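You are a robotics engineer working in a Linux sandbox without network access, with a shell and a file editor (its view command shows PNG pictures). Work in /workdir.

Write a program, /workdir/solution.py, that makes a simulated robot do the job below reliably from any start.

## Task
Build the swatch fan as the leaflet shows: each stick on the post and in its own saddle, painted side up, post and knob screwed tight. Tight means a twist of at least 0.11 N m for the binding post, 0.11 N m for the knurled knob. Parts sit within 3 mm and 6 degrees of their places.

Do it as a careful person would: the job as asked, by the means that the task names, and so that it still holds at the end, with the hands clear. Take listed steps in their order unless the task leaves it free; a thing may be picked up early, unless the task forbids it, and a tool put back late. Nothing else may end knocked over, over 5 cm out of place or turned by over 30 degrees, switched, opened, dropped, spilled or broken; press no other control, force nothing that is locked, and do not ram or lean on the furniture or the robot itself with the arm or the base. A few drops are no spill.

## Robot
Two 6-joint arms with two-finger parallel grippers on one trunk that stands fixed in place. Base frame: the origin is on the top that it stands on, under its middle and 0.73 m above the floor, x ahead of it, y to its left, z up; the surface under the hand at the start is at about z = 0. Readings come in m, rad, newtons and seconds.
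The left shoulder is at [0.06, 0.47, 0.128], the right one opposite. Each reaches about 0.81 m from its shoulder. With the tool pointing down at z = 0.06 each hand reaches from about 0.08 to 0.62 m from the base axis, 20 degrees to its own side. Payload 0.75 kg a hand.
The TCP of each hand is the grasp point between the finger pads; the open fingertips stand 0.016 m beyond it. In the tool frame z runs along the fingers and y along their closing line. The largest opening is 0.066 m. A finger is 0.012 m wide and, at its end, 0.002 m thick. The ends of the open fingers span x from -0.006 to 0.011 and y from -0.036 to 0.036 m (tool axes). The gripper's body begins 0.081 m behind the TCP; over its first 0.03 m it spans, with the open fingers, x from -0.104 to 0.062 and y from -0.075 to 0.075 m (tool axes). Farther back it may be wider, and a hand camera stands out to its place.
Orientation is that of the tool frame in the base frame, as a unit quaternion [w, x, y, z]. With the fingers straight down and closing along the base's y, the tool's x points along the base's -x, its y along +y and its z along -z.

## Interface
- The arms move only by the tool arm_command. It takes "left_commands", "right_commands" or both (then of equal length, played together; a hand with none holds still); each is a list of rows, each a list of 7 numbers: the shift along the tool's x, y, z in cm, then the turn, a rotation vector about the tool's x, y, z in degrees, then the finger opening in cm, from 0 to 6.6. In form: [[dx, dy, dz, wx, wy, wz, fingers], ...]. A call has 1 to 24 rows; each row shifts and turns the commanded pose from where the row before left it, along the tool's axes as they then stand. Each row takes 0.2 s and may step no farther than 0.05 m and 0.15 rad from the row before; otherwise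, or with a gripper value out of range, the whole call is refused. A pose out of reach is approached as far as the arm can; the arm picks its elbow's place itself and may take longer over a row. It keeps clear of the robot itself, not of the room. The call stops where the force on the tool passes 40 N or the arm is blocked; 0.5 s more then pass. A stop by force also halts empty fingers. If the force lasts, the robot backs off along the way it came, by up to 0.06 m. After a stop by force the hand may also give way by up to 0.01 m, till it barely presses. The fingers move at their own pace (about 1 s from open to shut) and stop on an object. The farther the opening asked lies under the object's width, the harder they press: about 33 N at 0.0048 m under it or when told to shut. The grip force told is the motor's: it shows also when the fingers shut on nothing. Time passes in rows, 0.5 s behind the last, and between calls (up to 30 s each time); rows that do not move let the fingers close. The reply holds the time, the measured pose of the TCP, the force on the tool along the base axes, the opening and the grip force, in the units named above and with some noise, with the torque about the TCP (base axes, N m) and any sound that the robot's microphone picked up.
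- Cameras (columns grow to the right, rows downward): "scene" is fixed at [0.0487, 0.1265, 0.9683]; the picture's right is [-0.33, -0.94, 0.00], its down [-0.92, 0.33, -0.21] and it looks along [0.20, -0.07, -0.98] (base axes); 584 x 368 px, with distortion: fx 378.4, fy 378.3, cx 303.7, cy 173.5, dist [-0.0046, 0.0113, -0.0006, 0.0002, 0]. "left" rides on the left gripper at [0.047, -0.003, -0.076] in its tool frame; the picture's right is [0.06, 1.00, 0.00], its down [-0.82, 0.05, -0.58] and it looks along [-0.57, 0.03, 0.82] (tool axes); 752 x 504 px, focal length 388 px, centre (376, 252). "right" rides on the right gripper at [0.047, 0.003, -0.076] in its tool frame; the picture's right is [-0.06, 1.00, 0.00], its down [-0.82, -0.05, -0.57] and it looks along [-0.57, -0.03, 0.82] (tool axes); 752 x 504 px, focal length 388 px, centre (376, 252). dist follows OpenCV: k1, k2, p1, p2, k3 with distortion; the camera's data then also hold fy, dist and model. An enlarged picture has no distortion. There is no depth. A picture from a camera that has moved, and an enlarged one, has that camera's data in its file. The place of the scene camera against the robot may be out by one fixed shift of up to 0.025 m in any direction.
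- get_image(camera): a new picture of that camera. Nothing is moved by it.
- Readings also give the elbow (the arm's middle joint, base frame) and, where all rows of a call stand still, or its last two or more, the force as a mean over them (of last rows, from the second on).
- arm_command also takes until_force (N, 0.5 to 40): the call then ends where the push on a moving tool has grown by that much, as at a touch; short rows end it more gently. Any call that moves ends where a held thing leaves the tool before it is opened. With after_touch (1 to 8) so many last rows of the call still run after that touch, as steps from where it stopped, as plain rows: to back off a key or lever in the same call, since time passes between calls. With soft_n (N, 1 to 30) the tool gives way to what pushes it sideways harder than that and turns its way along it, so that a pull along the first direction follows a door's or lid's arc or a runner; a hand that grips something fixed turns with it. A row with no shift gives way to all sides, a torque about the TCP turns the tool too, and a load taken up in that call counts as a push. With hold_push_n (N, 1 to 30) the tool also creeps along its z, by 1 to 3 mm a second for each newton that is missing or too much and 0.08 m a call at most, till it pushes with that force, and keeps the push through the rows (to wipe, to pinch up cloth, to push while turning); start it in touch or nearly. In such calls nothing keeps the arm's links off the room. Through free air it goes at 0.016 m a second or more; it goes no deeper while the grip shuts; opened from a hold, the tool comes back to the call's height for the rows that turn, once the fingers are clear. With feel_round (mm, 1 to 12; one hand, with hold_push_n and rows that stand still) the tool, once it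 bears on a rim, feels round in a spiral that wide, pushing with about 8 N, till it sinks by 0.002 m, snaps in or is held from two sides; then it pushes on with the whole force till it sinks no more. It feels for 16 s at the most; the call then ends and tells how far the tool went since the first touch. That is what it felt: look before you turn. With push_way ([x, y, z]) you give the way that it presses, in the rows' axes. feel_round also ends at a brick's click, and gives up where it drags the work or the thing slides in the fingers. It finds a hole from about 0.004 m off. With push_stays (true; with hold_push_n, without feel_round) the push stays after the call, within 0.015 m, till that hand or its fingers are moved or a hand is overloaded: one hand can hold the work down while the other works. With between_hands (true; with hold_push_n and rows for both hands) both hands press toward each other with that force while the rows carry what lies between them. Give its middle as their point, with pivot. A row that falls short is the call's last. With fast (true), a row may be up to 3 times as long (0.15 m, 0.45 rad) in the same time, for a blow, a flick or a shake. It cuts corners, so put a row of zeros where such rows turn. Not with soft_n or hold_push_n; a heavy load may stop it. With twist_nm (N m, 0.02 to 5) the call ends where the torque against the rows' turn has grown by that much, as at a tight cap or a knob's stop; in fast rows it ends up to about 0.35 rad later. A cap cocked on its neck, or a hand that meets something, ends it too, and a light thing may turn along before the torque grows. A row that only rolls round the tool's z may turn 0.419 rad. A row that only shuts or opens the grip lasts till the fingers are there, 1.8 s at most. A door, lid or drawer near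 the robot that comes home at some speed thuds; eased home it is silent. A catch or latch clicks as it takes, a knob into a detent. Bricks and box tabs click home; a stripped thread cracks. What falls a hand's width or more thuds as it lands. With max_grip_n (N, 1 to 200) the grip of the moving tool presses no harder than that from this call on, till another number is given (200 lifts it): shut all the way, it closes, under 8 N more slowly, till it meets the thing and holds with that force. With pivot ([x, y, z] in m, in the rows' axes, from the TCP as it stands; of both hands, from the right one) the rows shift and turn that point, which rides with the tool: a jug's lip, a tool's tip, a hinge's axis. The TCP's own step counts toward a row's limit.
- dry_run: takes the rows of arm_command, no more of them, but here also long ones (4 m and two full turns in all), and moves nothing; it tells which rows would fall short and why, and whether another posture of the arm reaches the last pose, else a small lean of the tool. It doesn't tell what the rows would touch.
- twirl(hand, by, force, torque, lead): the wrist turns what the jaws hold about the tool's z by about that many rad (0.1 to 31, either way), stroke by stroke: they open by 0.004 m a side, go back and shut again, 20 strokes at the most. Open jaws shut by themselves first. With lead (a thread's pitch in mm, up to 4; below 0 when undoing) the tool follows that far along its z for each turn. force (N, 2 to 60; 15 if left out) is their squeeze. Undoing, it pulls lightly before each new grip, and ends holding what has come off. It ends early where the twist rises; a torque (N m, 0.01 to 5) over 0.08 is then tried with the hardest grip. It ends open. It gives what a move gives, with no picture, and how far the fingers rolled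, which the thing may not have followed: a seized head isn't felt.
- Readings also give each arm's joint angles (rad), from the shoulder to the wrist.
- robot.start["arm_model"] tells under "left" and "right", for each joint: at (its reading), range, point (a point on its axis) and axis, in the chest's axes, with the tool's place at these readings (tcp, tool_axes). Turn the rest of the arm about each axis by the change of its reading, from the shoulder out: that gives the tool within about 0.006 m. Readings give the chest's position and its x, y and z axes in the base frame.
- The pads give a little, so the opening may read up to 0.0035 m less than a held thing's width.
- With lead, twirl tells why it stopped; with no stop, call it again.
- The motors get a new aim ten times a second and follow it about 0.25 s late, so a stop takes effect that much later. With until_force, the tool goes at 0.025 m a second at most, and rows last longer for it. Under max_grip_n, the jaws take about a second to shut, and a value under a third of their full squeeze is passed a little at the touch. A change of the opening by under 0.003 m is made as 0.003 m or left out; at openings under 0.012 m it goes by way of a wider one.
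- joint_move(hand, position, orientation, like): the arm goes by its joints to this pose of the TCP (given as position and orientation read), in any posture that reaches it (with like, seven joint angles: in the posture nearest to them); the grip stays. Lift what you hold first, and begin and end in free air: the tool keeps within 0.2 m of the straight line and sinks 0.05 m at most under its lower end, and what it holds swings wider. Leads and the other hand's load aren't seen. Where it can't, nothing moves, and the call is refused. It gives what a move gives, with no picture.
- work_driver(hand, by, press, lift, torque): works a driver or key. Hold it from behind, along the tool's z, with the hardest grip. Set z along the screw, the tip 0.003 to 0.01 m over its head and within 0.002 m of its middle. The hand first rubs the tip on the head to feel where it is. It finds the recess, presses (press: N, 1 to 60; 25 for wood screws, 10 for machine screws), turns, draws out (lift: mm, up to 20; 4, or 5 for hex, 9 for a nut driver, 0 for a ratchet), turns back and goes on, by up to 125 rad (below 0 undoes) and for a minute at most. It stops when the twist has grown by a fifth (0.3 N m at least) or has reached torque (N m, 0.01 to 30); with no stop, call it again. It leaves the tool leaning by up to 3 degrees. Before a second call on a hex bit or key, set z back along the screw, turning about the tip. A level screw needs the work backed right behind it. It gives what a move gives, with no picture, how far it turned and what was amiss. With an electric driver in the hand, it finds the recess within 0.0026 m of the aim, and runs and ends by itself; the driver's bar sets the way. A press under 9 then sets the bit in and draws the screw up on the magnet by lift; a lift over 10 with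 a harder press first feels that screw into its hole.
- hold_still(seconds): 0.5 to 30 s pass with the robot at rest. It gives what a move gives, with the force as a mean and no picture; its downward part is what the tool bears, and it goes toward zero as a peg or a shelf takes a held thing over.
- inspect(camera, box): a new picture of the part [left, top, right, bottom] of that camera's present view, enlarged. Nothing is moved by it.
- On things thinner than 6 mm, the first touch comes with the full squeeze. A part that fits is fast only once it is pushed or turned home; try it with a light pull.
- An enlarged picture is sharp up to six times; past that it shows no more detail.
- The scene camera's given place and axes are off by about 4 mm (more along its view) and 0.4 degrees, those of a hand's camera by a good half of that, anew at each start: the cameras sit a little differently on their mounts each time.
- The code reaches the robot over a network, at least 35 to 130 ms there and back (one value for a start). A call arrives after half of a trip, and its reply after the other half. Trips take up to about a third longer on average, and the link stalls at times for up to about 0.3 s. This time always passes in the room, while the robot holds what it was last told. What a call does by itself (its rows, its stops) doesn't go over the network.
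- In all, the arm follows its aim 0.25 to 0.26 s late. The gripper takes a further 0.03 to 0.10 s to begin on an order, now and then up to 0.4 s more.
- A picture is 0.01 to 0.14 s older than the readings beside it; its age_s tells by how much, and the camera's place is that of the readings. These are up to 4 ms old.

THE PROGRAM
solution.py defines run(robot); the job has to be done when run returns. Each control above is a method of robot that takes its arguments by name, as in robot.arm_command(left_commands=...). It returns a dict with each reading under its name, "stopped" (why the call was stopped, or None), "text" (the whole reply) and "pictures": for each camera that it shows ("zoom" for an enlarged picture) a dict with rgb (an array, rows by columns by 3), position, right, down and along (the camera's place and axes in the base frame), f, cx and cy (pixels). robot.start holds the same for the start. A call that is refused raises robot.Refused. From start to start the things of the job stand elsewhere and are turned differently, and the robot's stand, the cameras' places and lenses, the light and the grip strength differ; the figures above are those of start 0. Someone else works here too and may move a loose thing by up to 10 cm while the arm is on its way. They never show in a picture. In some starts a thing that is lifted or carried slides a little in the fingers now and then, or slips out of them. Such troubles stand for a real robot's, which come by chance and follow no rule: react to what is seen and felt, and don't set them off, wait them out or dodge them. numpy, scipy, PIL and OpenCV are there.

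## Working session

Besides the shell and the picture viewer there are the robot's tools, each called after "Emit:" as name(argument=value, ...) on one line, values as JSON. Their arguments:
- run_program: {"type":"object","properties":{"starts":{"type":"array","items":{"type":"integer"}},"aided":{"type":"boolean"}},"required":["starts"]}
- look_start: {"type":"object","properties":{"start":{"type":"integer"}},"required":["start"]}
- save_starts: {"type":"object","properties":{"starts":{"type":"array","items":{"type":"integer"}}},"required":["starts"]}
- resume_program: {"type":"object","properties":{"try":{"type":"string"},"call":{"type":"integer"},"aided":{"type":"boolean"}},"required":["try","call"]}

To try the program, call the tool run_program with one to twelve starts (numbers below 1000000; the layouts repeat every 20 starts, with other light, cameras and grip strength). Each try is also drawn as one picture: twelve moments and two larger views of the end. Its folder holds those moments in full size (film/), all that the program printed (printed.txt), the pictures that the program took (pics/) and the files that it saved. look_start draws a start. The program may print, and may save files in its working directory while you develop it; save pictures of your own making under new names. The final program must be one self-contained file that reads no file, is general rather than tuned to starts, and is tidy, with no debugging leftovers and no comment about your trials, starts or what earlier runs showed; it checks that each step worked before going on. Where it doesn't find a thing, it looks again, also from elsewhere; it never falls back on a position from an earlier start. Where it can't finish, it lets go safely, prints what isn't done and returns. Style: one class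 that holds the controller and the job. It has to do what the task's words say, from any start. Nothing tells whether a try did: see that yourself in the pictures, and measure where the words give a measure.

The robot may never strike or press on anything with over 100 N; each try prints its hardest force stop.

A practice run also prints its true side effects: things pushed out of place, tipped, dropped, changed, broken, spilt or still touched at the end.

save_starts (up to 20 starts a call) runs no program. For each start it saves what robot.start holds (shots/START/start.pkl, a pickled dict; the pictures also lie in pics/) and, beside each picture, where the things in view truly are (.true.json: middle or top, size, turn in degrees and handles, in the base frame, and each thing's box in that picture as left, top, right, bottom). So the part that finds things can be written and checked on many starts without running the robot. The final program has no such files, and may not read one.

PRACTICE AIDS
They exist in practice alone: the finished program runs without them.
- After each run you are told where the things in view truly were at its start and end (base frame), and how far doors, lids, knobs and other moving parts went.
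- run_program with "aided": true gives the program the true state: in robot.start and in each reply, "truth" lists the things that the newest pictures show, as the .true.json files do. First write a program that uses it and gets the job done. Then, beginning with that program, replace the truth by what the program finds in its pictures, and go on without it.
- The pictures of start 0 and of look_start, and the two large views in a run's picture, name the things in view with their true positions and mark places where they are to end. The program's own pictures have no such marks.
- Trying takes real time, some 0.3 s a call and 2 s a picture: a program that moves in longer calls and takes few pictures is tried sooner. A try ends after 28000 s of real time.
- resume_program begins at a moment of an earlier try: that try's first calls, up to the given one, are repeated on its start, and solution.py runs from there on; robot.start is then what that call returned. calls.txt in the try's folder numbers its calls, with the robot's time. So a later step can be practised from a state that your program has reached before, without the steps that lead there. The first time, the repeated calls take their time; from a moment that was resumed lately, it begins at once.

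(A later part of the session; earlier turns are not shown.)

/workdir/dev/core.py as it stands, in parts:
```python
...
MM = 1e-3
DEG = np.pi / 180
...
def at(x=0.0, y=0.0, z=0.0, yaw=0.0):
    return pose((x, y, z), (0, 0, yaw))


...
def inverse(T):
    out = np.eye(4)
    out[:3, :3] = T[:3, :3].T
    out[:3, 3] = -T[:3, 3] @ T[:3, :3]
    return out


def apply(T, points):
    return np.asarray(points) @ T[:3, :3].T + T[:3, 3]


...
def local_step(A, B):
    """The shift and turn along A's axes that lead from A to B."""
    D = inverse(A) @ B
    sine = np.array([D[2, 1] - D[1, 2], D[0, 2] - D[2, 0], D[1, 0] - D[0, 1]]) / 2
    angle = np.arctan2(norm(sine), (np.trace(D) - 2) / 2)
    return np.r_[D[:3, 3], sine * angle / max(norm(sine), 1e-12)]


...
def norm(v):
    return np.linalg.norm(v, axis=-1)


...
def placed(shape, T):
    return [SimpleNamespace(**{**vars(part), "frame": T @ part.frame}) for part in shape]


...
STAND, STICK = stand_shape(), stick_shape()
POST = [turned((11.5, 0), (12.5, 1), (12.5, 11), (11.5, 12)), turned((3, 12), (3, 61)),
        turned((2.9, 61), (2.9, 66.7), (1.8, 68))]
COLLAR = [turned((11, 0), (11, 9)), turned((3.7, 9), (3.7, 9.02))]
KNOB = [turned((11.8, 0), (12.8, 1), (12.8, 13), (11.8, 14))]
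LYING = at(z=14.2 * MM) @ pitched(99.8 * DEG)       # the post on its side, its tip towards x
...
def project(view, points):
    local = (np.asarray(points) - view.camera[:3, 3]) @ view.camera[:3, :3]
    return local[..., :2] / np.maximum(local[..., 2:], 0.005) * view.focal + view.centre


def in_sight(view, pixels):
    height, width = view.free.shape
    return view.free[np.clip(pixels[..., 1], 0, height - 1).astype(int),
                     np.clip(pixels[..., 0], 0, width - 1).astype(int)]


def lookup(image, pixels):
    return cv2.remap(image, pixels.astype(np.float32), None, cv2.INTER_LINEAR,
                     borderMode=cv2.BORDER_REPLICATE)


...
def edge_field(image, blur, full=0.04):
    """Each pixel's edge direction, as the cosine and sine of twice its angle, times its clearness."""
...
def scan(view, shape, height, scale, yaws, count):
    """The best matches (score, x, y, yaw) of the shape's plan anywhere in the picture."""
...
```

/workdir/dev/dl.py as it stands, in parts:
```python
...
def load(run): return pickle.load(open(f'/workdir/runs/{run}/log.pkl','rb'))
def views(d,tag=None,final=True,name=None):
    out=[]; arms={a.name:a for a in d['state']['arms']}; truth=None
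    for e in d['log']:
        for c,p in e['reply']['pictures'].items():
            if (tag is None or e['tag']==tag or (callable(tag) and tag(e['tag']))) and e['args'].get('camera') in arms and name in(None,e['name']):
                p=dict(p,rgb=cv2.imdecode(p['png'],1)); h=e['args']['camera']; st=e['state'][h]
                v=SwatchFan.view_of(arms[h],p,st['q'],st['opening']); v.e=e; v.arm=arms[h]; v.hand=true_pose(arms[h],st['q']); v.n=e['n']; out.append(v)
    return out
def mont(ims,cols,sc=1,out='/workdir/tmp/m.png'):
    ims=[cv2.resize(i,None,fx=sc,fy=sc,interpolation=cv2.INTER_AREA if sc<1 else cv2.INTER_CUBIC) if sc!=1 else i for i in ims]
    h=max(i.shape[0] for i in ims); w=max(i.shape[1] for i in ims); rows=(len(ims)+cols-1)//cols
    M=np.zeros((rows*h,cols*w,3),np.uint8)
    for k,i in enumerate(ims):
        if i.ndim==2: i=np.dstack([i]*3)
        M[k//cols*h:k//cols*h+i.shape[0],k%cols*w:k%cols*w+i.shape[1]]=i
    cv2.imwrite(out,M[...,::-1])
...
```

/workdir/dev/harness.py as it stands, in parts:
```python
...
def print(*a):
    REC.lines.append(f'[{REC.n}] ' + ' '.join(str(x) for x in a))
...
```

Emit:
run_program(starts=[7,9,10,11,12,13,14,15,16,17,18,19], aided=true)

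```text
start 7: the program ran to its end; ended at 141 s after 74 calls; force stops 0; side effects: none; picture: runs/017_start7/film.png
truly, at the start (base frame, m): swatch stick middle [0.235, -0.215, 0.018], turned -78.0 degrees; swatch stick middle [0.232, 0.273, 0.018], turned 89.0 degrees; swatch stick middle [0.338, -0.195, 0.018], turned -78.0 degrees; swatch stick middle [0.127, 0.274, 0.018], turned 89.0 degrees; swatch stick middle [0.164, -0.228, 0.018], turned -80.0 degrees; swatch stick middle [0.266, 0.273, 0.018], turned 90.0 degrees; swatch stick middle [0.267, -0.208, 0.018], turned -80.0 degrees; swatch stick middle [0.161, 0.274, 0.018], turned 90.0 degrees; swatch stick middle [0.199, -0.221, 0.018], turned -79.0 degrees; swatch stick middle [0.3, 0.273, 0.018], turned 91.0 degrees; swatch stick middle [0.195, 0.273, 0.018], turned 91.0 degrees; swatch stick middle [0.302, -0.202, 0.018], turned -79.0 degrees; spacer collar middle [0.333, 0.045, 0.005], turned 167.0 degrees; binding post middle [0.087, 0.053, 0.009], turned 165.0 degrees; knurled knob middle [0.247, -0.107, 0.007], turned -5.0 degrees; stick rest middle [0.251, -0.21, 0.008], turned -79.0 degrees
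truly, at the end (base frame, m): swatch stick middle [0.235, -0.215, 0.018], turned -78.0 degrees; swatch stick middle [0.232, 0.273, 0.018], turned 89.0 degrees; swatch stick middle [0.338, -0.195, 0.018], turned -78.0 degrees; swatch stick middle [0.127, 0.274, 0.018], turned 89.0 degrees; swatch stick middle [0.164, -0.228, 0.018], turned -80.0 degrees; swatch stick middle [0.266, 0.273, 0.018], turned 90.0 degrees; swatch stick middle [0.267, -0.208, 0.018], turned -80.0 degrees; swatch stick middle [0.161, 0.274, 0.018], turned 90.0 degrees; swatch stick middle [0.199, -0.221, 0.018], turned -79.0 degrees; swatch stick middle [0.3, 0.273, 0.018], turned 91.0 degrees; swatch stick middle [0.195, 0.273, 0.018], turned 91.0 degrees; swatch stick middle [0.302, -0.202, 0.018], turned -79.0 degrees; spacer collar middle [0.333, 0.045, 0.005], turned 167.0 degrees; binding post middle [0.087, 0.053, 0.009], turned 165.0 degrees; knurled knob middle [0.247, -0.107, 0.007], turned -5.0 degrees; header sign middle [0.355, -0.395, 0.064], turned -90.0 degrees
calls 74 cpu 21

start 9: the program ran to its end; ended at 139 s after 72 calls; force stops 0; side effects: none; picture: runs/017_start9/film.png
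truly, at the start (base frame, m): swatch stick middle [0.224, -0.194, 0.018], turned -70.0 degrees; swatch stick middle [0.229, 0.244, 0.018], turned 89.0 degrees; swatch stick middle [0.323, -0.159, 0.018], turned -70.0 degrees; swatch stick middle [0.124, 0.244, 0.018], turned 89.0 degrees; swatch stick middle [0.156, -0.217, 0.018], turned -72.0 degrees; swatch stick middle [0.263, 0.244, 0.018], turned 90.0 degrees; swatch stick middle [0.255, -0.183, 0.018], turned -72.0 degrees; swatch stick middle [0.158, 0.244, 0.018], turned 90.0 degrees; swatch stick middle [0.19, -0.206, 0.018], turned -71.0 degrees; swatch stick middle [0.297, 0.244, 0.018], turned 91.0 degrees; swatch stick middle [0.192, 0.244, 0.018], turned 91.0 degrees; swatch stick middle [0.289, -0.171, 0.018], turned -71.0 degrees; spacer collar middle [0.385, -0.049, 0.005], turned 153.0 degrees; binding post middle [0.342, 0.148, 0.008], turned 37.0 degrees; knurled knob middle [0.016, -0.102, 0.007], turned -158.0 degrees; leaflet middle [0.54, -0.1, 0.133], turned -91.0 degrees
truly, at the end (base frame, m): swatch stick middle [0.224, -0.194, 0.018], turned -70.0 degrees; swatch stick middle [0.229, 0.244, 0.018], turned 89.0 degrees; swatch stick middle [0.323, -0.159, 0.018], turned -70.0 degrees; swatch stick middle [0.124, 0.244, 0.018], turned 89.0 degrees; swatch stick middle [0.156, -0.217, 0.018], turned -72.0 degrees; swatch stick middle [0.263, 0.244, 0.018], turned 90.0 degrees; swatch stick middle [0.255, -0.183, 0.018], turned -72.0 degrees; swatch stick middle [0.158, 0.244, 0.018], turned 90.0 degrees; swatch stick middle [0.19, -0.206, 0.018], turned -71.0 degrees; swatch stick middle [0.297, 0.244, 0.018], turned 91.0 degrees; swatch stick middle [0.192, 0.244, 0.018], turned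 91.0 degrees; swatch stick middle [0.289, -0.171, 0.018], turned -71.0 degrees; spacer collar middle [0.385, -0.049, 0.005], turned 153.0 degrees; binding post middle [0.342, 0.148, 0.008], turned 37.0 degrees; knurled knob middle [0.016, -0.102, 0.007], turned -158.0 degrees; header sign middle [0.355, -0.395, 0.064], turned -90.0 degrees
calls 72 cpu 20

start 10: the program ran to its end; ended at 131 s after 71 calls; force stops 0; side effects: none; picture: runs/017_start10/film.png
truly, at the start (base frame, m): swatch stick middle [0.268, -0.253, 0.018], turned -90.0 degrees; swatch stick middle [0.31, 0.215, 0.018], turned 80.0 degrees; swatch stick middle [0.373, -0.255, 0.018], turned -90.0 degrees; swatch stick middle [0.206, 0.232, 0.018], turned 80.0 degrees; swatch stick middle [0.196, -0.251, 0.018], turned -92.0 degrees; swatch stick middle [0.343, 0.209, 0.018], turned 81.0 degrees; swatch stick middle [0.301, -0.253, 0.018], turned -92.0 degrees; swatch stick middle [0.24, 0.226, 0.018], turned 81.0 degrees; swatch stick middle [0.232, -0.252, 0.018], turned -91.0 degrees; swatch stick middle [0.377, 0.204, 0.018], turned 82.0 degrees; swatch stick middle [0.273, 0.221, 0.018], turned 82.0 degrees; swatch stick middle [0.337, -0.254, 0.018], turned -91.0 degrees; spacer collar middle [0.227, 0.093, 0.005], turned 21.0 degrees; binding post middle [0.101, -0.003, 0.008], turned 125.0 degrees; knurled knob middle [0.31, 0.089, 0.007], turned 101.0 degrees; fan stand middle [0.275, -0.035, 0.032], turned -90.0 degrees
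truly, at the end (base frame, m): swatch stick middle [0.268, -0.253, 0.018], turned -90.0 degrees; swatch stick middle [0.31, 0.215, 0.018], turned 80.0 degrees; swatch stick middle [0.373, -0.255, 0.018], turned -90.0 degrees; swatch stick middle [0.206, 0.232, 0.018], turned 80.0 degrees; swatch stick middle [0.196, -0.251, 0.018], turned -92.0 degrees; swatch stick middle [0.343, 0.209, 0.018], turned 81.0 degrees; swatch stick middle [0.301, -0.253, 0.018], turned -92.0 degrees; swatch stick middle [0.24, 0.226, 0.018], turned 81.0 degrees; swatch stick middle [0.232, -0.252, 0.018], turned -91.0 degrees; swatch stick middle [0.377, 0.204, 0.018], turned 82.0 degrees; swatch stick middle [0.273, 0.221, 0.018], turned 82.0 degrees; swatch stick middle [0.337, -0.254, 0.018], turned -91.0 degrees; spacer collar middle [0.227, 0.093, 0.005], turned 21.0 degrees; binding post middle [0.101, -0.003, 0.008], turned 125.0 degrees; knurled knob middle [0.31, 0.089, 0.007], turned 101.0 degrees; open polish bottle middle [0.269, -0.45, 0.033], turned -78.0 degrees
calls 71 cpu 21

start 11: the program ran to its end; ended at 145 s after 73 calls; force stops 0; side effects: none; picture: runs/017_start11/film.png
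truly, at the start (base frame, m): swatch stick middle [0.252, -0.169, 0.018], turned -88.0 degrees; swatch stick middle [0.208, 0.269, 0.018], turned 86.0 degrees; swatch stick middle [0.357, -0.167, 0.018], turned -88.0 degrees; swatch stick middle [0.103, 0.275, 0.018], turned 86.0 degrees; swatch stick middle [0.18, -0.171, 0.018], turned -90.0 degrees; swatch stick middle [0.242, 0.267, 0.018], turned 87.0 degrees; swatch stick middle [0.285, -0.168, 0.018], turned -90.0 degrees; swatch stick middle [0.137, 0.273, 0.018], turned 87.0 degrees; swatch stick middle [0.216, -0.17, 0.018], turned -89.0 degrees; swatch stick middle [0.276, 0.265, 0.018], turned 88.0 degrees; swatch stick middle [0.171, 0.271, 0.018], turned 88.0 degrees; swatch stick middle [0.321, -0.167, 0.018], turned -89.0 degrees; spacer collar middle [0.116, 0.037, 0.005], turned -62.0 degrees; binding post middle [0.416, 0.177, 0.008], turned 139.0 degrees; knurled knob middle [0.329, 0.09, 0.007], turned -1.0 degrees; leaflet middle [0.535, 0.055, 0.133], turned -98.0 degrees
truly, at the end (base frame, m): swatch stick middle [0.252, -0.169, 0.018], turned -88.0 degrees; swatch stick middle [0.208, 0.269, 0.018], turned 86.0 degrees; swatch stick middle [0.357, -0.167, 0.018], turned -88.0 degrees; swatch stick middle [0.103, 0.275, 0.018], turned 86.0 degrees; swatch stick middle [0.18, -0.171, 0.018], turned -90.0 degrees; swatch stick middle [0.242, 0.267, 0.018], turned 87.0 degrees; swatch stick middle [0.285, -0.168, 0.018], turned -90.0 degrees; swatch stick middle [0.137, 0.273, 0.018], turned 87.0 degrees; swatch stick middle [0.216, -0.17, 0.018], turned -89.0 degrees; swatch stick middle [0.276, 0.265, 0.018], turned 88.0 degrees; swatch stick middle [0.171, 0.271, 0.018], turned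 88.0 degrees; swatch stick middle [0.321, -0.167, 0.018], turned -89.0 degrees; spacer collar middle [0.116, 0.037, 0.005], turned -62.0 degrees; binding post middle [0.416, 0.177, 0.008], turned 139.0 degrees; knurled knob middle [0.329, 0.09, 0.007], turned -1.0 degrees; header sign middle [0.355, -0.395, 0.064], turned -90.0 degrees
calls 73 cpu 21

start 12: the program ran to its end; ended at 125 s after 71 calls; force stops 0; side effects: none; picture: runs/017_start12/film.png
truly, at the start (base frame, m): swatch stick middle [0.197, -0.243, 0.018], turned -85.0 degrees; swatch stick middle [0.215, 0.164, 0.018], turned 103.0 degrees; swatch stick middle [0.302, -0.235, 0.018], turned -85.0 degrees; swatch stick middle [0.113, 0.138, 0.018], turned 103.0 degrees; swatch stick middle [0.126, -0.248, 0.018], turned -87.0 degrees; swatch stick middle [0.247, 0.172, 0.018], turned 104.0 degrees; swatch stick middle [0.23, -0.24, 0.018], turned -87.0 degrees; swatch stick middle [0.146, 0.146, 0.018], turned 104.0 degrees; swatch stick middle [0.161, -0.245, 0.018], turned -86.0 degrees; swatch stick middle [0.28, 0.181, 0.018], turned 105.0 degrees; swatch stick middle [0.179, 0.154, 0.018], turned 105.0 degrees; swatch stick middle [0.266, -0.238, 0.018], turned -86.0 degrees; spacer collar middle [0.149, -0.069, 0.005], turned -164.0 degrees; binding post middle [0.169, 0.271, 0.009], turned -10.0 degrees; knurled knob middle [0.403, -0.011, 0.007], turned -80.0 degrees; fan stand middle [0.275, -0.035, 0.032], turned -90.0 degrees
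truly, at the end (base frame, m): swatch stick middle [0.197, -0.243, 0.018], turned -85.0 degrees; swatch stick middle [0.215, 0.164, 0.018], turned 103.0 degrees; swatch stick middle [0.302, -0.235, 0.018], turned -85.0 degrees; swatch stick middle [0.113, 0.138, 0.018], turned 103.0 degrees; swatch stick middle [0.126, -0.248, 0.018], turned -87.0 degrees; swatch stick middle [0.247, 0.172, 0.018], turned 104.0 degrees; swatch stick middle [0.23, -0.24, 0.018], turned -87.0 degrees; swatch stick middle [0.146, 0.146, 0.018], turned 104.0 degrees; swatch stick middle [0.161, -0.245, 0.018], turned -86.0 degrees; swatch stick middle [0.28, 0.181, 0.018], turned 105.0 degrees; swatch stick middle [0.179, 0.154, 0.018], turned 105.0 degrees; swatch stick middle [0.266, -0.238, 0.018], turned -86.0 degrees; spacer collar middle [0.149, -0.069, 0.005], turned -164.0 degrees; binding post middle [0.169, 0.271, 0.009], turned -10.0 degrees; knurled knob middle [0.403, -0.011, 0.007], turned -80.0 degrees; open polish bottle middle [0.269, -0.45, 0.033], turned -78.0 degrees
calls 71 cpu 20

start 13: the program ran to its end; ended at 130 s after 72 calls; force stops 0; side effects: none; picture: runs/017_start13/film.png
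truly, at the start (base frame, m): swatch stick middle [0.29, -0.25, 0.018], turned -91.0 degrees; swatch stick middle [0.328, 0.182, 0.018], turned 89.0 degrees; swatch stick middle [0.395, -0.253, 0.018], turned -91.0 degrees; swatch stick middle [0.223, 0.182, 0.018], turned 89.0 degrees; swatch stick middle [0.218, -0.247, 0.018], turned -93.0 degrees; swatch stick middle [0.362, 0.182, 0.018], turned 90.0 degrees; swatch stick middle [0.323, -0.251, 0.018], turned -93.0 degrees; swatch stick middle [0.257, 0.182, 0.018], turned 90.0 degrees; swatch stick middle [0.254, -0.248, 0.018], turned -92.0 degrees; swatch stick middle [0.396, 0.182, 0.018], turned 91.0 degrees; swatch stick middle [0.291, 0.182, 0.018], turned 91.0 degrees; swatch stick middle [0.359, -0.252, 0.018], turned -92.0 degrees; spacer collar middle [0.513, -0.239, 0.005], turned 70.0 degrees; binding post middle [0.144, 0.107, 0.008], turned 71.0 degrees; knurled knob middle [0.125, -0.087, 0.007], turned 50.0 degrees; stick rest middle [0.307, -0.248, 0.008], turned -92.0 degrees
truly, at the end (base frame, m): swatch stick middle [0.29, -0.25, 0.018], turned -91.0 degrees; swatch stick middle [0.328, 0.182, 0.018], turned 89.0 degrees; swatch stick middle [0.395, -0.253, 0.018], turned -91.0 degrees; swatch stick middle [0.223, 0.182, 0.018], turned 89.0 degrees; swatch stick middle [0.218, -0.247, 0.018], turned -93.0 degrees; swatch stick middle [0.362, 0.182, 0.018], turned 90.0 degrees; swatch stick middle [0.323, -0.251, 0.018], turned -93.0 degrees; swatch stick middle [0.257, 0.182, 0.018], turned 90.0 degrees; swatch stick middle [0.254, -0.248, 0.018], turned -92.0 degrees; swatch stick middle [0.396, 0.182, 0.018], turned 91.0 degrees; swatch stick middle [0.291, 0.182, 0.018], turned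 91.0 degrees; swatch stick middle [0.359, -0.252, 0.018], turned -92.0 degrees; spacer collar middle [0.513, -0.239, 0.005], turned 70.0 degrees; binding post middle [0.144, 0.107, 0.008], turned 71.0 degrees; knurled knob middle [0.125, -0.087, 0.007], turned 50.0 degrees; open polish bottle middle [0.269, -0.45, 0.033], turned -78.0 degrees
calls 72 cpu 20

start 14: the program ran to its end; ended at 134 s after 72 calls; force stops 0; side effects: none; picture: runs/017_start14/film.png
truly, at the start (base frame, m): swatch stick middle [0.305, -0.128, 0.018], turned -101.0 degrees; swatch stick middle [0.342, 0.288, 0.018], turned 78.0 degrees; swatch stick middle [0.408, -0.149, 0.018], turned -101.0 degrees; swatch stick middle [0.239, 0.308, 0.018], turned 78.0 degrees; swatch stick middle [0.235, -0.113, 0.018], turned -103.0 degrees; swatch stick middle [0.375, 0.282, 0.018], turned 79.0 degrees; swatch stick middle [0.338, -0.134, 0.018], turned -103.0 degrees; swatch stick middle [0.272, 0.302, 0.018], turned 79.0 degrees; swatch stick middle [0.27, -0.121, 0.018], turned -102.0 degrees; swatch stick middle [0.408, 0.275, 0.018], turned 80.0 degrees; swatch stick middle [0.305, 0.295, 0.018], turned 80.0 degrees; swatch stick middle [0.373, -0.142, 0.018], turned -102.0 degrees; spacer collar middle [0.366, 0.089, 0.005], turned -158.0 degrees; binding post middle [0.148, 0.197, 0.009], turned 76.0 degrees; knurled knob middle [0.448, 0.163, 0.007], turned 161.0 degrees; fan stand middle [0.275, 0.065, 0.032], turned -90.0 degrees
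truly, at the end (base frame, m): swatch stick middle [0.305, -0.128, 0.018], turned -101.0 degrees; swatch stick middle [0.342, 0.288, 0.018], turned 78.0 degrees; swatch stick middle [0.408, -0.149, 0.018], turned -101.0 degrees; swatch stick middle [0.239, 0.308, 0.018], turned 78.0 degrees; swatch stick middle [0.235, -0.113, 0.018], turned -103.0 degrees; swatch stick middle [0.375, 0.282, 0.018], turned 79.0 degrees; swatch stick middle [0.338, -0.134, 0.018], turned -103.0 degrees; swatch stick middle [0.272, 0.302, 0.018], turned 79.0 degrees; swatch stick middle [0.27, -0.121, 0.018], turned -102.0 degrees; swatch stick middle [0.408, 0.275, 0.018], turned 80.0 degrees; swatch stick middle [0.305, 0.295, 0.018], turned 80.0 degrees; swatch stick middle [0.373, -0.142, 0.018], turned -102.0 degrees; spacer collar middle [0.366, 0.089, 0.005], turned -158.0 degrees; binding post middle [0.148, 0.197, 0.009], turned 76.0 degrees; knurled knob middle [0.448, 0.163, 0.007], turned 161.0 degrees; open polish bottle middle [0.269, -0.35, 0.033], turned -78.0 degrees
calls 72 cpu 20

start 15: the program ran to its end; ended at 138 s after 74 calls; force stops 0; side effects: none; picture: runs/017_start15/film.png
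truly, at the start (base frame, m): swatch stick middle [0.201, -0.224, 0.018], turned -75.0 degrees; swatch stick middle [0.15, 0.26, 0.018], turned 109.0 degrees; swatch stick middle [0.302, -0.198, 0.018], turned -75.0 degrees; swatch stick middle [0.051, 0.225, 0.018], turned 109.0 degrees; swatch stick middle [0.131, -0.242, 0.018], turned -77.0 degrees; swatch stick middle [0.182, 0.272, 0.018], turned 110.0 degrees; swatch stick middle [0.232, -0.216, 0.018], turned -77.0 degrees; swatch stick middle [0.083, 0.236, 0.018], turned 110.0 degrees; swatch stick middle [0.166, -0.233, 0.018], turned -76.0 degrees; swatch stick middle [0.214, 0.283, 0.018], turned 111.0 degrees; swatch stick middle [0.115, 0.248, 0.018], turned 111.0 degrees; swatch stick middle [0.267, -0.207, 0.018], turned -76.0 degrees; spacer collar middle [0.37, 0.01, 0.005], turned -99.0 degrees; binding post middle [0.105, -0.016, 0.008], turned 63.0 degrees; knurled knob middle [0.333, -0.038, 0.007], turned 34.0 degrees; leaflet middle [0.496, 0.02, 0.133], turned -90.0 degrees
truly, at the end (base frame, m): swatch stick middle [0.201, -0.224, 0.018], turned -75.0 degrees; swatch stick middle [0.15, 0.26, 0.018], turned 109.0 degrees; swatch stick middle [0.302, -0.198, 0.018], turned -75.0 degrees; swatch stick middle [0.051, 0.225, 0.018], turned 109.0 degrees; swatch stick middle [0.131, -0.242, 0.018], turned -77.0 degrees; swatch stick middle [0.182, 0.272, 0.018], turned 110.0 degrees; swatch stick middle [0.232, -0.216, 0.018], turned -77.0 degrees; swatch stick middle [0.083, 0.236, 0.018], turned 110.0 degrees; swatch stick middle [0.166, -0.233, 0.018], turned -76.0 degrees; swatch stick middle [0.214, 0.283, 0.018], turned 111.0 degrees; swatch stick middle [0.115, 0.248, 0.018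], turned 111.0 degrees; swatch stick middle [0.267, -0.207, 0.018], turned -76.0 degrees; spacer collar middle [0.37, 0.01, 0.005], turned -99.0 degrees; binding post middle [0.105, -0.016, 0.008], turned 63.0 degrees; knurled knob middle [0.333, -0.038, 0.007], turned 34.0 degrees; header sign middle [0.355, -0.395, 0.064], turned -90.0 degrees
calls 74 cpu 20

start 16: the program ran to its end; ended at 130 s after 72 calls; force stops 0; side effects: none; picture: runs/017_start16/film.png
truly, at the start (base frame, m): swatch stick middle [0.179, -0.152, 0.018], turned -67.0 degrees; swatch stick middle [0.302, 0.322, 0.018], turned 79.0 degrees; swatch stick middle [0.276, -0.112, 0.018], turned -67.0 degrees; swatch stick middle [0.199, 0.34, 0.018], turned 79.0 degrees; swatch stick middle [0.112, -0.178, 0.018], turned -69.0 degrees; swatch stick middle [0.336, 0.316, 0.018], turned 80.0 degrees; swatch stick middle [0.209, -0.139, 0.018], turned -69.0 degrees; swatch stick middle [0.232, 0.334, 0.018], turned 80.0 degrees; swatch stick middle [0.145, -0.165, 0.018], turned -68.0 degrees; swatch stick middle [0.369, 0.31, 0.018], turned 81.0 degrees; swatch stick middle [0.266, 0.328, 0.018], turned 81.0 degrees; swatch stick middle [0.243, -0.126, 0.018], turned -68.0 degrees; spacer collar middle [0.158, 0.149, 0.005], turned 158.0 degrees; binding post middle [0.415, 0.081, 0.008], turned 14.0 degrees; knurled knob middle [0.403, 0.171, 0.007], turned 125.0 degrees; fan stand middle [0.275, 0.065, 0.032], turned -90.0 degrees
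truly, at the end (base frame, m): swatch stick middle [0.179, -0.152, 0.018], turned -67.0 degrees; swatch stick middle [0.302, 0.322, 0.018], turned 79.0 degrees; swatch stick middle [0.276, -0.112, 0.018], turned -67.0 degrees; swatch stick middle [0.199, 0.34, 0.018], turned 79.0 degrees; swatch stick middle [0.112, -0.178, 0.018], turned -69.0 degrees; swatch stick middle [0.336, 0.316, 0.018], turned 80.0 degrees; swatch stick middle [0.209, -0.139, 0.018], turned -69.0 degrees; swatch stick middle [0.232, 0.334, 0.018], turned 80.0 degrees; swatch stick middle [0.145, -0.165, 0.018], turned -68.0 degrees; swatch stick middle [0.369, 0.31, 0.018], turned 81.0 degrees; swatch stick middle [0.266, 0.328, 0.018], turned 81.0 degrees; swatch stick middle [0.243, -0.126, 0.018], turned -68.0 degrees; spacer collar middle [0.158, 0.149, 0.005], turned 158.0 degrees; binding post middle [0.415, 0.081, 0.008], turned 14.0 degrees; knurled knob middle [0.403, 0.171, 0.007], turned 125.0 degrees; open polish bottle middle [0.269, -0.35, 0.033], turned -78.0 degrees
calls 72 cpu 20

start 17: the program ran to its end; ended at 136 s after 72 calls; force stops 0; side effects: none; picture: runs/017_start17/film.png
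truly, at the start (base frame, m): swatch stick middle [0.251, -0.19, 0.018], turned -88.0 degrees; swatch stick middle [0.25, 0.204, 0.018], turned 79.0 degrees; swatch stick middle [0.356, -0.188, 0.018], turned -88.0 degrees; swatch stick middle [0.146, 0.222, 0.018], turned 79.0 degrees; swatch stick middle [0.179, -0.192, 0.018], turned -90.0 degrees; swatch stick middle [0.283, 0.198, 0.018], turned 80.0 degrees; swatch stick middle [0.284, -0.19, 0.018], turned -90.0 degrees; swatch stick middle [0.18, 0.216, 0.018], turned 80.0 degrees; swatch stick middle [0.215, -0.191, 0.018], turned -89.0 degrees; swatch stick middle [0.316, 0.192, 0.018], turned 81.0 degrees; swatch stick middle [0.213, 0.21, 0.018], turned 81.0 degrees; swatch stick middle [0.32, -0.189, 0.018], turned -89.0 degrees; spacer collar middle [0.117, 0.048, 0.005], turned 149.0 degrees; binding post middle [0.348, 0.084, 0.009], turned 62.0 degrees; knurled knob middle [0.072, -0.081, 0.007], turned -42.0 degrees; stick rest middle [0.267, -0.188, 0.008], turned -89.0 degrees
truly, at the end (base frame, m): swatch stick middle [0.251, -0.19, 0.018], turned -88.0 degrees; swatch stick middle [0.25, 0.204, 0.018], turned 79.0 degrees; swatch stick middle [0.356, -0.188, 0.018], turned -88.0 degrees; swatch stick middle [0.146, 0.222, 0.018], turned 79.0 degrees; swatch stick middle [0.179, -0.192, 0.018], turned -90.0 degrees; swatch stick middle [0.283, 0.198, 0.018], turned 80.0 degrees; swatch stick middle [0.284, -0.19, 0.018], turned -90.0 degrees; swatch stick middle [0.18, 0.216, 0.018], turned 80.0 degrees; swatch stick middle [0.215, -0.191, 0.018], turned -89.0 degrees; swatch stick middle [0.316, 0.192, 0.018], turned 81.0 degrees; swatch stick middle [0.213, 0.21, 0.018], turned 81.0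 degrees; swatch stick middle [0.32, -0.189, 0.018], turned -89.0 degrees; spacer collar middle [0.117, 0.048, 0.005], turned 149.0 degrees; binding post middle [0.348, 0.084, 0.009], turned 62.0 degrees; knurled knob middle [0.072, -0.081, 0.007], turned -42.0 degrees; header sign middle [0.355, -0.395, 0.064], turned -90.0 degrees
calls 72 cpu 20

start 18: the program ran to its end; ended at 130 s after 72 calls; force stops 0; side effects: none; picture: runs/017_start18/film.png
truly, at the start (base frame, m): swatch stick middle [0.347, -0.135, 0.018], turned -78.0 degrees; swatch stick middle [0.24, 0.26, 0.018], turned 84.0 degrees; swatch stick middle [0.45, -0.115, 0.018], turned -78.0 degrees; swatch stick middle [0.135, 0.269, 0.018], turned 84.0 degrees; swatch stick middle [0.276, -0.148, 0.018], turned -80.0 degrees; swatch stick middle [0.274, 0.257, 0.018], turned 85.0 degrees; swatch stick middle [0.38, -0.129, 0.018], turned -80.0 degrees; swatch stick middle [0.169, 0.267, 0.018], turned 85.0 degrees; swatch stick middle [0.312, -0.142, 0.018], turned -79.0 degrees; swatch stick middle [0.307, 0.254, 0.018], turned 86.0 degrees; swatch stick middle [0.203, 0.264, 0.018], turned 86.0 degrees; swatch stick middle [0.415, -0.122, 0.018], turned -79.0 degrees; spacer collar middle [0.386, 0.063, 0.005], turned 34.0 degrees; binding post middle [0.451, 0.215, 0.009], turned -125.0 degrees; knurled knob middle [0.099, 0.029, 0.007], turned 21.0 degrees; stick rest middle [0.363, -0.13, 0.008], turned -79.0 degrees
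truly, at the end (base frame, m): swatch stick middle [0.347, -0.135, 0.018], turned -78.0 degrees; swatch stick middle [0.24, 0.26, 0.018], turned 84.0 degrees; swatch stick middle [0.45, -0.115, 0.018], turned -78.0 degrees; swatch stick middle [0.135, 0.269, 0.018], turned 84.0 degrees; swatch stick middle [0.276, -0.148, 0.018], turned -80.0 degrees; swatch stick middle [0.274, 0.257, 0.018], turned 85.0 degrees; swatch stick middle [0.38, -0.129, 0.018], turned -80.0 degrees; swatch stick middle [0.169, 0.267, 0.018], turned 85.0 degrees; swatch stick middle [0.312, -0.142, 0.018], turned -79.0 degrees; swatch stick middle [0.307, 0.254, 0.018], turned 86.0 degrees; swatch stick middle [0.203, 0.264, 0.018], turned 86.0 degrees; swatch stick middle [0.415, -0.122, 0.018], turned -79.0 degrees; spacer collar middle [0.386, 0.063, 0.005], turned 34.0 degrees; binding post middle [0.451, 0.215, 0.009], turned -125.0 degrees; knurled knob middle [0.099, 0.029, 0.007], turned 21.0 degrees; open polish bottle middle [0.269, -0.35, 0.033], turned -78.0 degrees
calls 72 cpu 21

start 19: the program ran to its end; ended at 129 s after 72 calls; force stops 0; side effects: none; picture: runs/017_start19/film.png
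truly, at the start (base frame, m): swatch stick middle [0.3, -0.083, 0.018], turned -82.0 degrees; swatch stick middle [0.299, 0.331, 0.018], turned 110.0 degrees; swatch stick middle [0.404, -0.07, 0.018], turned -82.0 degrees; swatch stick middle [0.201, 0.294, 0.018], turned 110.0 degrees; swatch stick middle [0.229, -0.092, 0.018], turned -84.0 degrees; swatch stick middle [0.331, 0.343, 0.018], turned 111.0 degrees; swatch stick middle [0.333, -0.079, 0.018], turned -84.0 degrees; swatch stick middle [0.233, 0.306, 0.018], turned 111.0 degrees; swatch stick middle [0.265, -0.087, 0.018], turned -83.0 degrees; swatch stick middle [0.363, 0.355, 0.018], turned 112.0 degrees; swatch stick middle [0.264, 0.318, 0.018], turned 112.0 degrees; swatch stick middle [0.369, -0.074, 0.018], turned -83.0 degrees; spacer collar middle [0.351, 0.046, 0.005], turned 42.0 degrees; binding post middle [0.089, 0.315, 0.008], turned 129.0 degrees; knurled knob middle [0.332, 0.136, 0.007], turned -50.0 degrees; stick rest middle [0.316, -0.079, 0.008], turned -83.0 degrees
truly, at the end (base frame, m): swatch stick middle [0.3, -0.083, 0.018], turned -82.0 degrees; swatch stick middle [0.299, 0.331, 0.018], turned 110.0 degrees; swatch stick middle [0.404, -0.07, 0.018], turned -82.0 degrees; swatch stick middle [0.201, 0.294, 0.018], turned 110.0 degrees; swatch stick middle [0.229, -0.092, 0.018], turned -84.0 degrees; swatch stick middle [0.331, 0.343, 0.018], turned 111.0 degrees; swatch stick middle [0.333, -0.079, 0.018], turned -84.0 degrees; swatch stick middle [0.233, 0.306, 0.018], turned 111.0 degrees; swatch stick middle [0.265, -0.087, 0.018], turned -83.0 degrees; swatch stick middle [0.363, 0.355, 0.018], turned 112.0 degrees; swatch stick middle [0.264, 0.318, 0.018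], turned 112.0 degrees; swatch stick middle [0.369, -0.074, 0.018], turned -83.0 degrees; spacer collar middle [0.351, 0.046, 0.005], turned 42.0 degrees; binding post middle [0.089, 0.315, 0.008], turned 129.0 degrees; knurled knob middle [0.332, 0.136, 0.007], turned -50.0 degrees; header sign middle [0.355, -0.295, 0.064], turned -90.0 degrees
calls 72 cpu 20
```

```bash
cd /workdir/dev && cat >> dl.py <<'E'
CAL={s:(f'010_start{s}' if s in(0,8) else f'014_start{s}' if s<7 else f'017_start{s}') for s in range(20)}
def all_truth(d):
    T={}
    for e in [dict(reply=d['start'])]+d['log']:
        for t in e['reply'].get('truth',[]) or []: T.setdefault(t['name'],{}).setdefault(tuple(np.round(t['centre'],3)),t)
    return {k:list(v.values()) for k,v in T.items()}
E
python - <<'E'
from dl import *
DB={}
for s in range(20):
    d=load(CAL[s]); T=all_truth(d); st=T['fan stand'][0]['centre']
    W=d['state']['stand']@inverse(at(st[0]-0.03,st[1]))
    p=lambda n:'--' if n not in T else '%.3f,%.3f'%tuple(T[n][0]['centre'][:2])
    lf=T['leaflet'][0] if 'leaflet' in T else None
    print(s,'stud %.3f %.3f'%(st[0]-.03,st[1]),'post',p('binding post'),'collar',p('spacer collar'),'knob',p('knurled knob'),'leaflet',lf and (lf['centre'][:2],lf['yaw'],lf['tilt']), (local_step(np.eye(4),W)/U)[[0,1,5]].round(1))
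    DB[s]=dict(truth=T,W=W)
print(lf, list(T)); print(T['header sign'],T['stick rest'])
pickle.dump(DB,open('db.pkl','wb'))
E
```

```text
0 stud 0.245 0.065 post 0.140,0.286 collar 0.435,0.037 knob 0.415,0.192 leaflet None [ 3.7 -1.   0.9]
1 stud 0.245 -0.035 post 0.143,-0.064 collar 0.093,-0.017 knob 0.141,-0.152 leaflet None [-4.5 -0.8  0.4]
2 stud 0.195 -0.035 post 0.281,-0.153 collar 0.119,-0.020 knob 0.330,0.020 leaflet ([0.525, 0.041], -99.0, 0) [-5.3  2.8 -0.4]
3 stud 0.245 0.115 post 0.507,0.369 collar 0.379,0.101 knob 0.112,0.196 leaflet None [-3.6 -0.5  0.1]
4 stud 0.195 0.015 post 0.442,0.293 collar 0.333,-0.222 knob 0.357,-0.046 leaflet ([0.497, 0.004], -92.0, 0) [ 3.5 -2.3 -0.3]
5 stud 0.195 -0.035 post 0.363,0.020 collar 0.436,-0.293 knob 0.104,0.029 leaflet None [ 1.1 -5.   0.9]
6 stud 0.195 0.015 post 0.354,0.344 collar 0.334,-0.004 knob 0.126,-0.110 leaflet None [ 1.1 -1.1  0.3]
7 stud 0.195 0.015 post 0.087,0.053 collar 0.333,0.045 knob 0.247,-0.107 leaflet None [ 9.5 -1.3  0.3]
8 stud 0.245 0.015 post 0.139,-0.023 collar 0.468,0.312 knob 0.356,-0.153 leaflet None [-2.6 -3.2  0.3]
9 stud 0.195 0.015 post 0.342,0.148 collar 0.385,-0.049 knob 0.016,-0.102 leaflet ([0.54, -0.1], -91.0, 0) [-4.  -1.5  0.4]
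10 stud 0.245 -0.035 post 0.101,-0.003 collar 0.227,0.093 knob 0.310,0.089 leaflet None [-0.4 -0.1  0.5]
11 stud 0.195 0.015 post 0.416,0.177 collar 0.116,0.037 knob 0.329,0.090 leaflet ([0.535, 0.055], -98.0, 0) [-1.6 -3.9  0.8]
12 stud 0.245 -0.035 post 0.169,0.271 collar 0.149,-0.069 knob 0.403,-0.011 leaflet None [-3.4  3.3 -0.6]
13 stud 0.245 -0.035 post 0.144,0.107 collar 0.513,-0.239 knob 0.125,-0.087 leaflet None [-1.9  1.5 -0.2]
14 stud 0.245 0.065 post 0.148,0.197 collar 0.366,0.089 knob 0.448,0.163 leaflet None [ 4.1 -0.1 -0.5]
15 stud 0.195 0.015 post 0.105,-0.016 collar 0.370,0.010 knob 0.333,-0.038 leaflet ([0.496, 0.02], -90.0, 0) [6.7 1.8 0.9]
16 stud 0.245 0.065 post 0.415,0.081 collar 0.158,0.149 knob 0.403,0.171 leaflet None [ 2.8  0.1 -0.7]
17 stud 0.195 0.015 post 0.348,0.084 collar 0.117,0.048 knob 0.072,-0.081 leaflet None [-1.6  1.5 -0.6]
18 stud 0.245 0.065 post 0.451,0.215 collar 0.386,0.063 knob 0.099,0.029 leaflet None [4.7 1.6 0.2]
19 stud 0.195 0.115 post 0.089,0.315 collar 0.351,0.046 knob 0.332,0.136 leaflet None [-6.4 -1.9 -0.1]
None ['swatch stick', 'spacer collar', 'binding post', 'knurled knob', 'stick rest', 'header sign', 'fan stand', 'open polish bottle']
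[{'name': 'header sign', 'centre': [0.355, -0.295, 0.064], 'size': [0.11, 0.003, 0.115], 'yaw': -90.0, 'tilt': 0, 'foot_top_z': [0.006, 0.121]}] [{'name': 'stick rest', 'centre': [0.316, -0.079, 0.008], 'size': [0.11, 0.215, 0.015], 'yaw': -83.0, 'tilt': 0, 'foot_top_z': [0.0, 0.015]}, {'name': 'stick rest', 'centre': [0.282, 0.322, 0.008], 'size': [0.11, 0.215, 0.015], 'yaw': -69.0, 'tilt': 0, 'foot_top_z': [0.0, 0.015]}]
```

```bash
cd /workdir/dev && cat > t13.py <<'E'
from dl import *
from multiprocessing import Pool
cv2.setNumThreads(1)
DB=pickle.load(open('db.pkl','rb'))
KINDS={'knurled knob':(KNOB,0.013,1.5*MM,[0.]),'spacer collar':(COLLAR,0.008,1.5*MM,[0.]),
 'binding post':(placed(POST,at(-0.025)@LYING),0.010,2*MM,np.arange(0,360,10)*DEG),
 'swatch stick':(placed(STICK,at(-0.06)),0.018,2*MM,np.arange(0,360,4)*DEG)}
def one(s):
    d=load(CAL[s]); V=[v for v in views(d) if v.hand[2,3]>0.27 and v.n<75]; out={}; tm={}
    for name,(shape,h,sc,yaws) in KINDS.items():
        t=time.time(); out[name]=[scan(v,shape,h,sc,yaws,25) for v in V]; tm[name]=time.time()-t
    return out,tm
if __name__=='__main__':
    R=Pool(2).map(one,range(20)); pickle.dump(R,open('scan.pkl','wb')); print(R[0][1])
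    for s,(out,_) in enumerate(R):
        line=f'{s:2d}'
        for name in list(KINDS)[:3]:
            X=apply(DB[s]['W'],DB[s]['truth'][name][0]['centre'])[:2]
            C=np.array([c for l in out[name] for c in l]); near=norm(C[:,1:3]-X)<(0.02 if 'post' in name else 0.008)
            line+=f' | {name[-4:]} {np.round(C[near,0][np.argsort(-C[near,0])][:4]*100).astype(int)} fp {np.round(np.sort(C[~near,0])[::-1][:3]*100).astype(int)}'
        print(line)
E
python t13.py
```

```text
{'knurled knob': 0.8897063732147217, 'spacer collar': 0.909832239151001, 'binding post': 10.514456987380981, 'swatch stick': 23.35117816925049}
 0 | knob [97 97 97 75] fp [92 91 89] | llar [81 80 80 79] fp [73 73 73] | post [46] fp [63 60 60]
 1 | knob [97 94 94 85] fp [96 94 94] | llar [81 80 80 80] fp [74 72 71] | post [57 54 54 49] fp [60 58 58]
 2 | knob [97 96 95 94] fp [96 95 95] | llar [80 79 79 79] fp [75 73 73] | post [50 48 47 47] fp [63 61 60]
 3 | knob [97 96 96 96] fp [94 92 90] | llar [81 81 80 76] fp [73 73 73] | post [] fp [68 65 64]
 4 | knob [98 98 97 96] fp [98 97 97] | llar [88 87 80 79] fp [74 73 73] | post [60 52 49 44] fp [59 58 58]
 5 | knob [97 96 95 93] fp [95 93 91] | llar [82 81 79 79] fp [72 72 72] | post [58 48 48 47] fp [65 62 60]
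 6 | knob [93 90 90 84] fp [96 96 96] | llar [83 79 79 79] fp [77 71 71] | post [66 59 46 46] fp [59 57 57]
 7 | knob [98 98 98 95] fp [96 96 95] | llar [82 82 82 81] fp [79 74 73] | post [59 57 54 49] fp [64 64 63]
 8 | knob [97 97 95 94] fp [93 90 89] | llar [78 76 75 75] fp [73 72 72] | post [58 56 53 47] fp [59 59 58]
 9 | knob [98 97 82] fp [94 93 92] | llar [82 81 81 80] fp [74 73 72] | post [57 50 48 47] fp [62 62 61]
10 | knob [97 96 96 88] fp [98 98 97] | llar [96 83 82 82] fp [74 73 73] | post [65 56 56 55] fp [60 60 59]
11 | knob [98 97 97 92] fp [96 96 95] | llar [83 80 80 79] fp [74 73 72] | post [48 46] fp [67 63 63]
12 | knob [96 96 95 94] fp [97 96 96] | llar [85 82 81 81] fp [73 73 73] | post [47 45 44 38] fp [62 62 62]
13 | knob [95 95 91 90] fp [94 93 88] | llar [81 80 79] fp [73 71 71] | post [56 55 50 48] fp [67 64 62]
14 | knob [98 96 94 88] fp [95 92 92] | llar [82 80 80 79] fp [73 73 72] | post [61 53 52 47] fp [66 66 65]
15 | knob [97 96 95 95] fp [95 95 95] | llar [89 82 80 80] fp [73 73 73] | post [48 46 45 45] fp [60 58 57]
16 | knob [97 97 96 81] fp [98 97 97] | llar [88 86 85 81] fp [74 73 73] | post [54 54 44] fp [65 63 62]
17 | knob [96 94 92 88] fp [97 97 96] | llar [82 80 79 79] fp [73 72 72] | post [63 55 54 48] fp [63 61 61]
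18 | knob [96 96 95 93] fp [96 93 92] | llar [83 81 81 80] fp [73 72 72] | post [42 41] fp [64 61 61]
19 | knob [98 97 97 93] fp [96 96 95] | llar [83 83 82 81] fp [78 77 74] | post [52 44] fp [65 65 64]
```

```bash
cd /workdir/dev && cat > t14.py <<'E'
from dl import *
DB=pickle.load(open('db.pkl','rb'))
ims=[]
for s in range(20):
    d=load(CAL[s]); V=[v for v in views(d) if v.hand[2,3]>0.27 and v.n<75]
    for name,n in (('binding post',3),('knurled knob',2),('spacer collar',1)):
        X=apply(DB[s]['W'],DB[s]['truth'][name][0]['centre'])
        ok=[v for v in V if in_sight(v,project(v,X+np.array([[0,0,0],[.02,0,0],[-.02,0,0],[0,.02,0],[0,-.02,0]]))).all()]
        ok.sort(key=lambda v:norm(v.camera[:2,3]-X[:2]))
        for k in range(n):
            im=np.zeros((110,110,3),np.uint8)
            if k<len(ok):
                v=ok[k]; im=cv2.getRectSubPix(v.rgb,(110,110),tuple(map(float,project(v,X)))); cv2.putText(im,f'{s} n{len(ok)} {np.arctan2(norm(v.camera[:2,3]-X[:2]),v.camera[2,3])/DEG:.0f}',(2,12),0,.4,(255,0,0),1)
            ims.append(im)
mont(ims,12,1)
E
python t14.py
```

```text
(no output)
```

View /workdir/tmp/m.png

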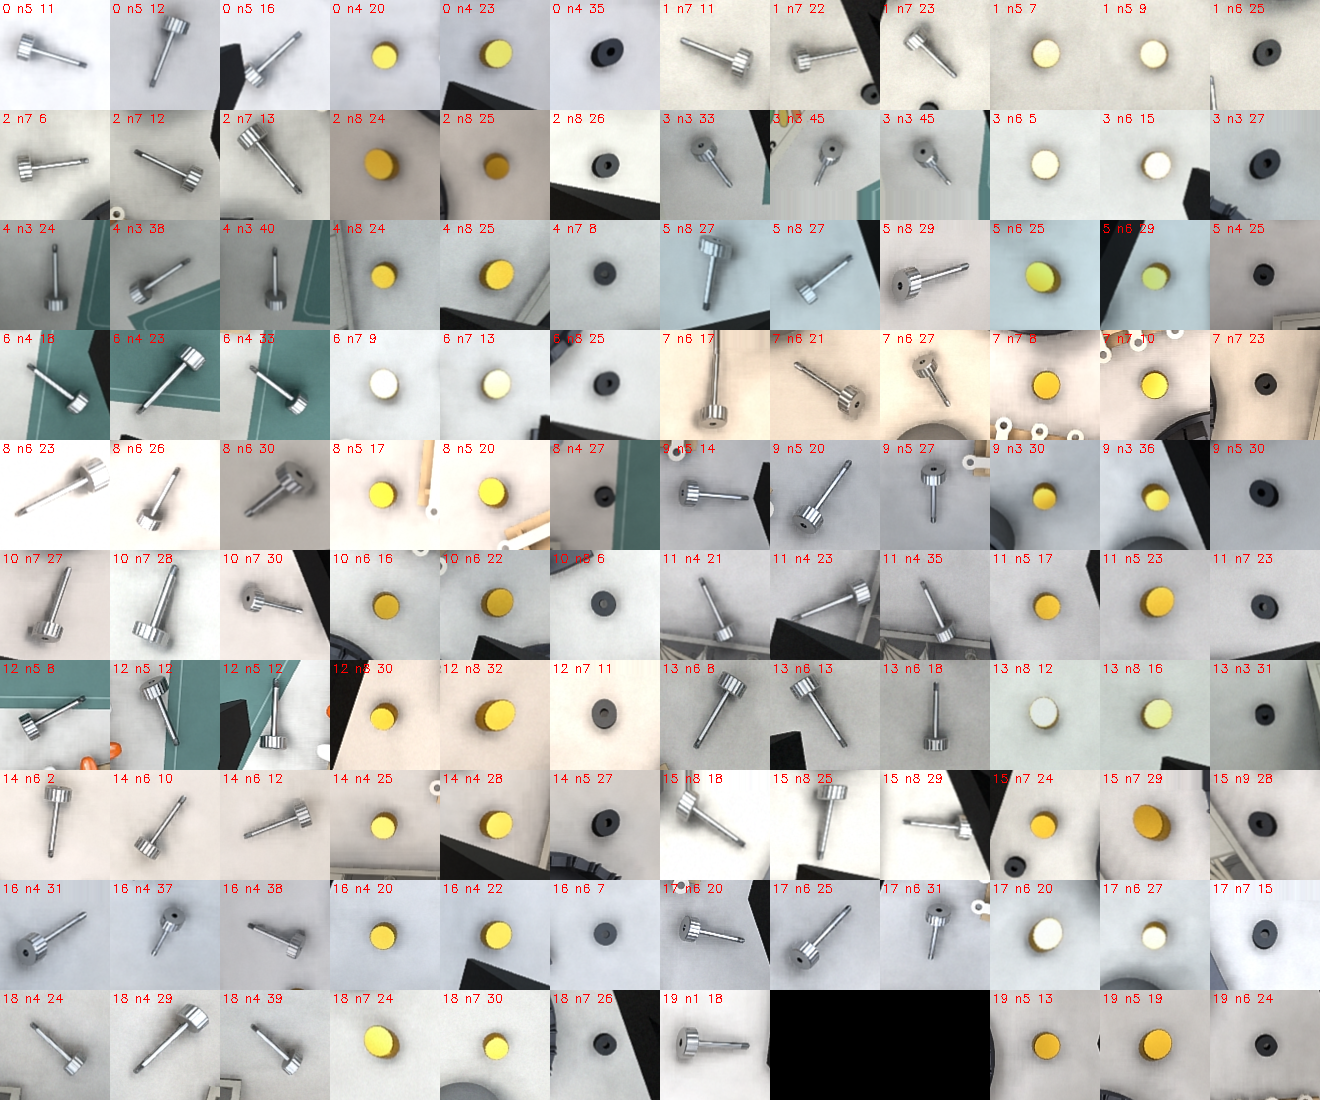

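```bash
cd /workdir/dev && cat > t15.py <<'E'
from dl import *
DB=pickle.load(open('db.pkl','rb'))
def mosaic(V,h,sc):
    x,y=np.meshgrid(np.arange(-0.08,0.62,sc),np.arange(-0.5,0.5,sc),indexing='ij'); P=np.dstack([x,y,np.full_like(x,h)])
    I=0;F=0;Wt=1e-9
    for v in V:
        px=project(v,P); eye=v.camera[:3,3]; sl=norm(P[...,:2]-eye[:2])/(eye[2]-h)
        im=lookup(cv2.GaussianBlur(v.smooth,(0,0),0.4*sc*v.focal/(eye[2]-h)),px)
        w=cv2.erode((in_sight(v,px)&(sl<1.3)).astype(np.uint8),np.ones((3,3)))*np.exp(-(sl/0.55)**2)
        I=I+im*w[...,None]; F=F+edge_field(im,0.8)*w[...,None]; Wt=Wt+w
    return I/Wt[...,None]-25,F/Wt[...,None]
ims=[]
for s in (11,3):
    d=load(CAL[s]); V=[v for v in views(d) if v.hand[2,3]>0.27 and v.n<75]
    I,F=mosaic(V,0.010,1.5*MM); ims+=[I.clip(0,255).astype(np.uint8)[::-1,::-1],(norm(F)*255).astype(np.uint8)[::-1,::-1]]
mont(ims,2,1)
E
python t15.py
```

```text
(no output)
```

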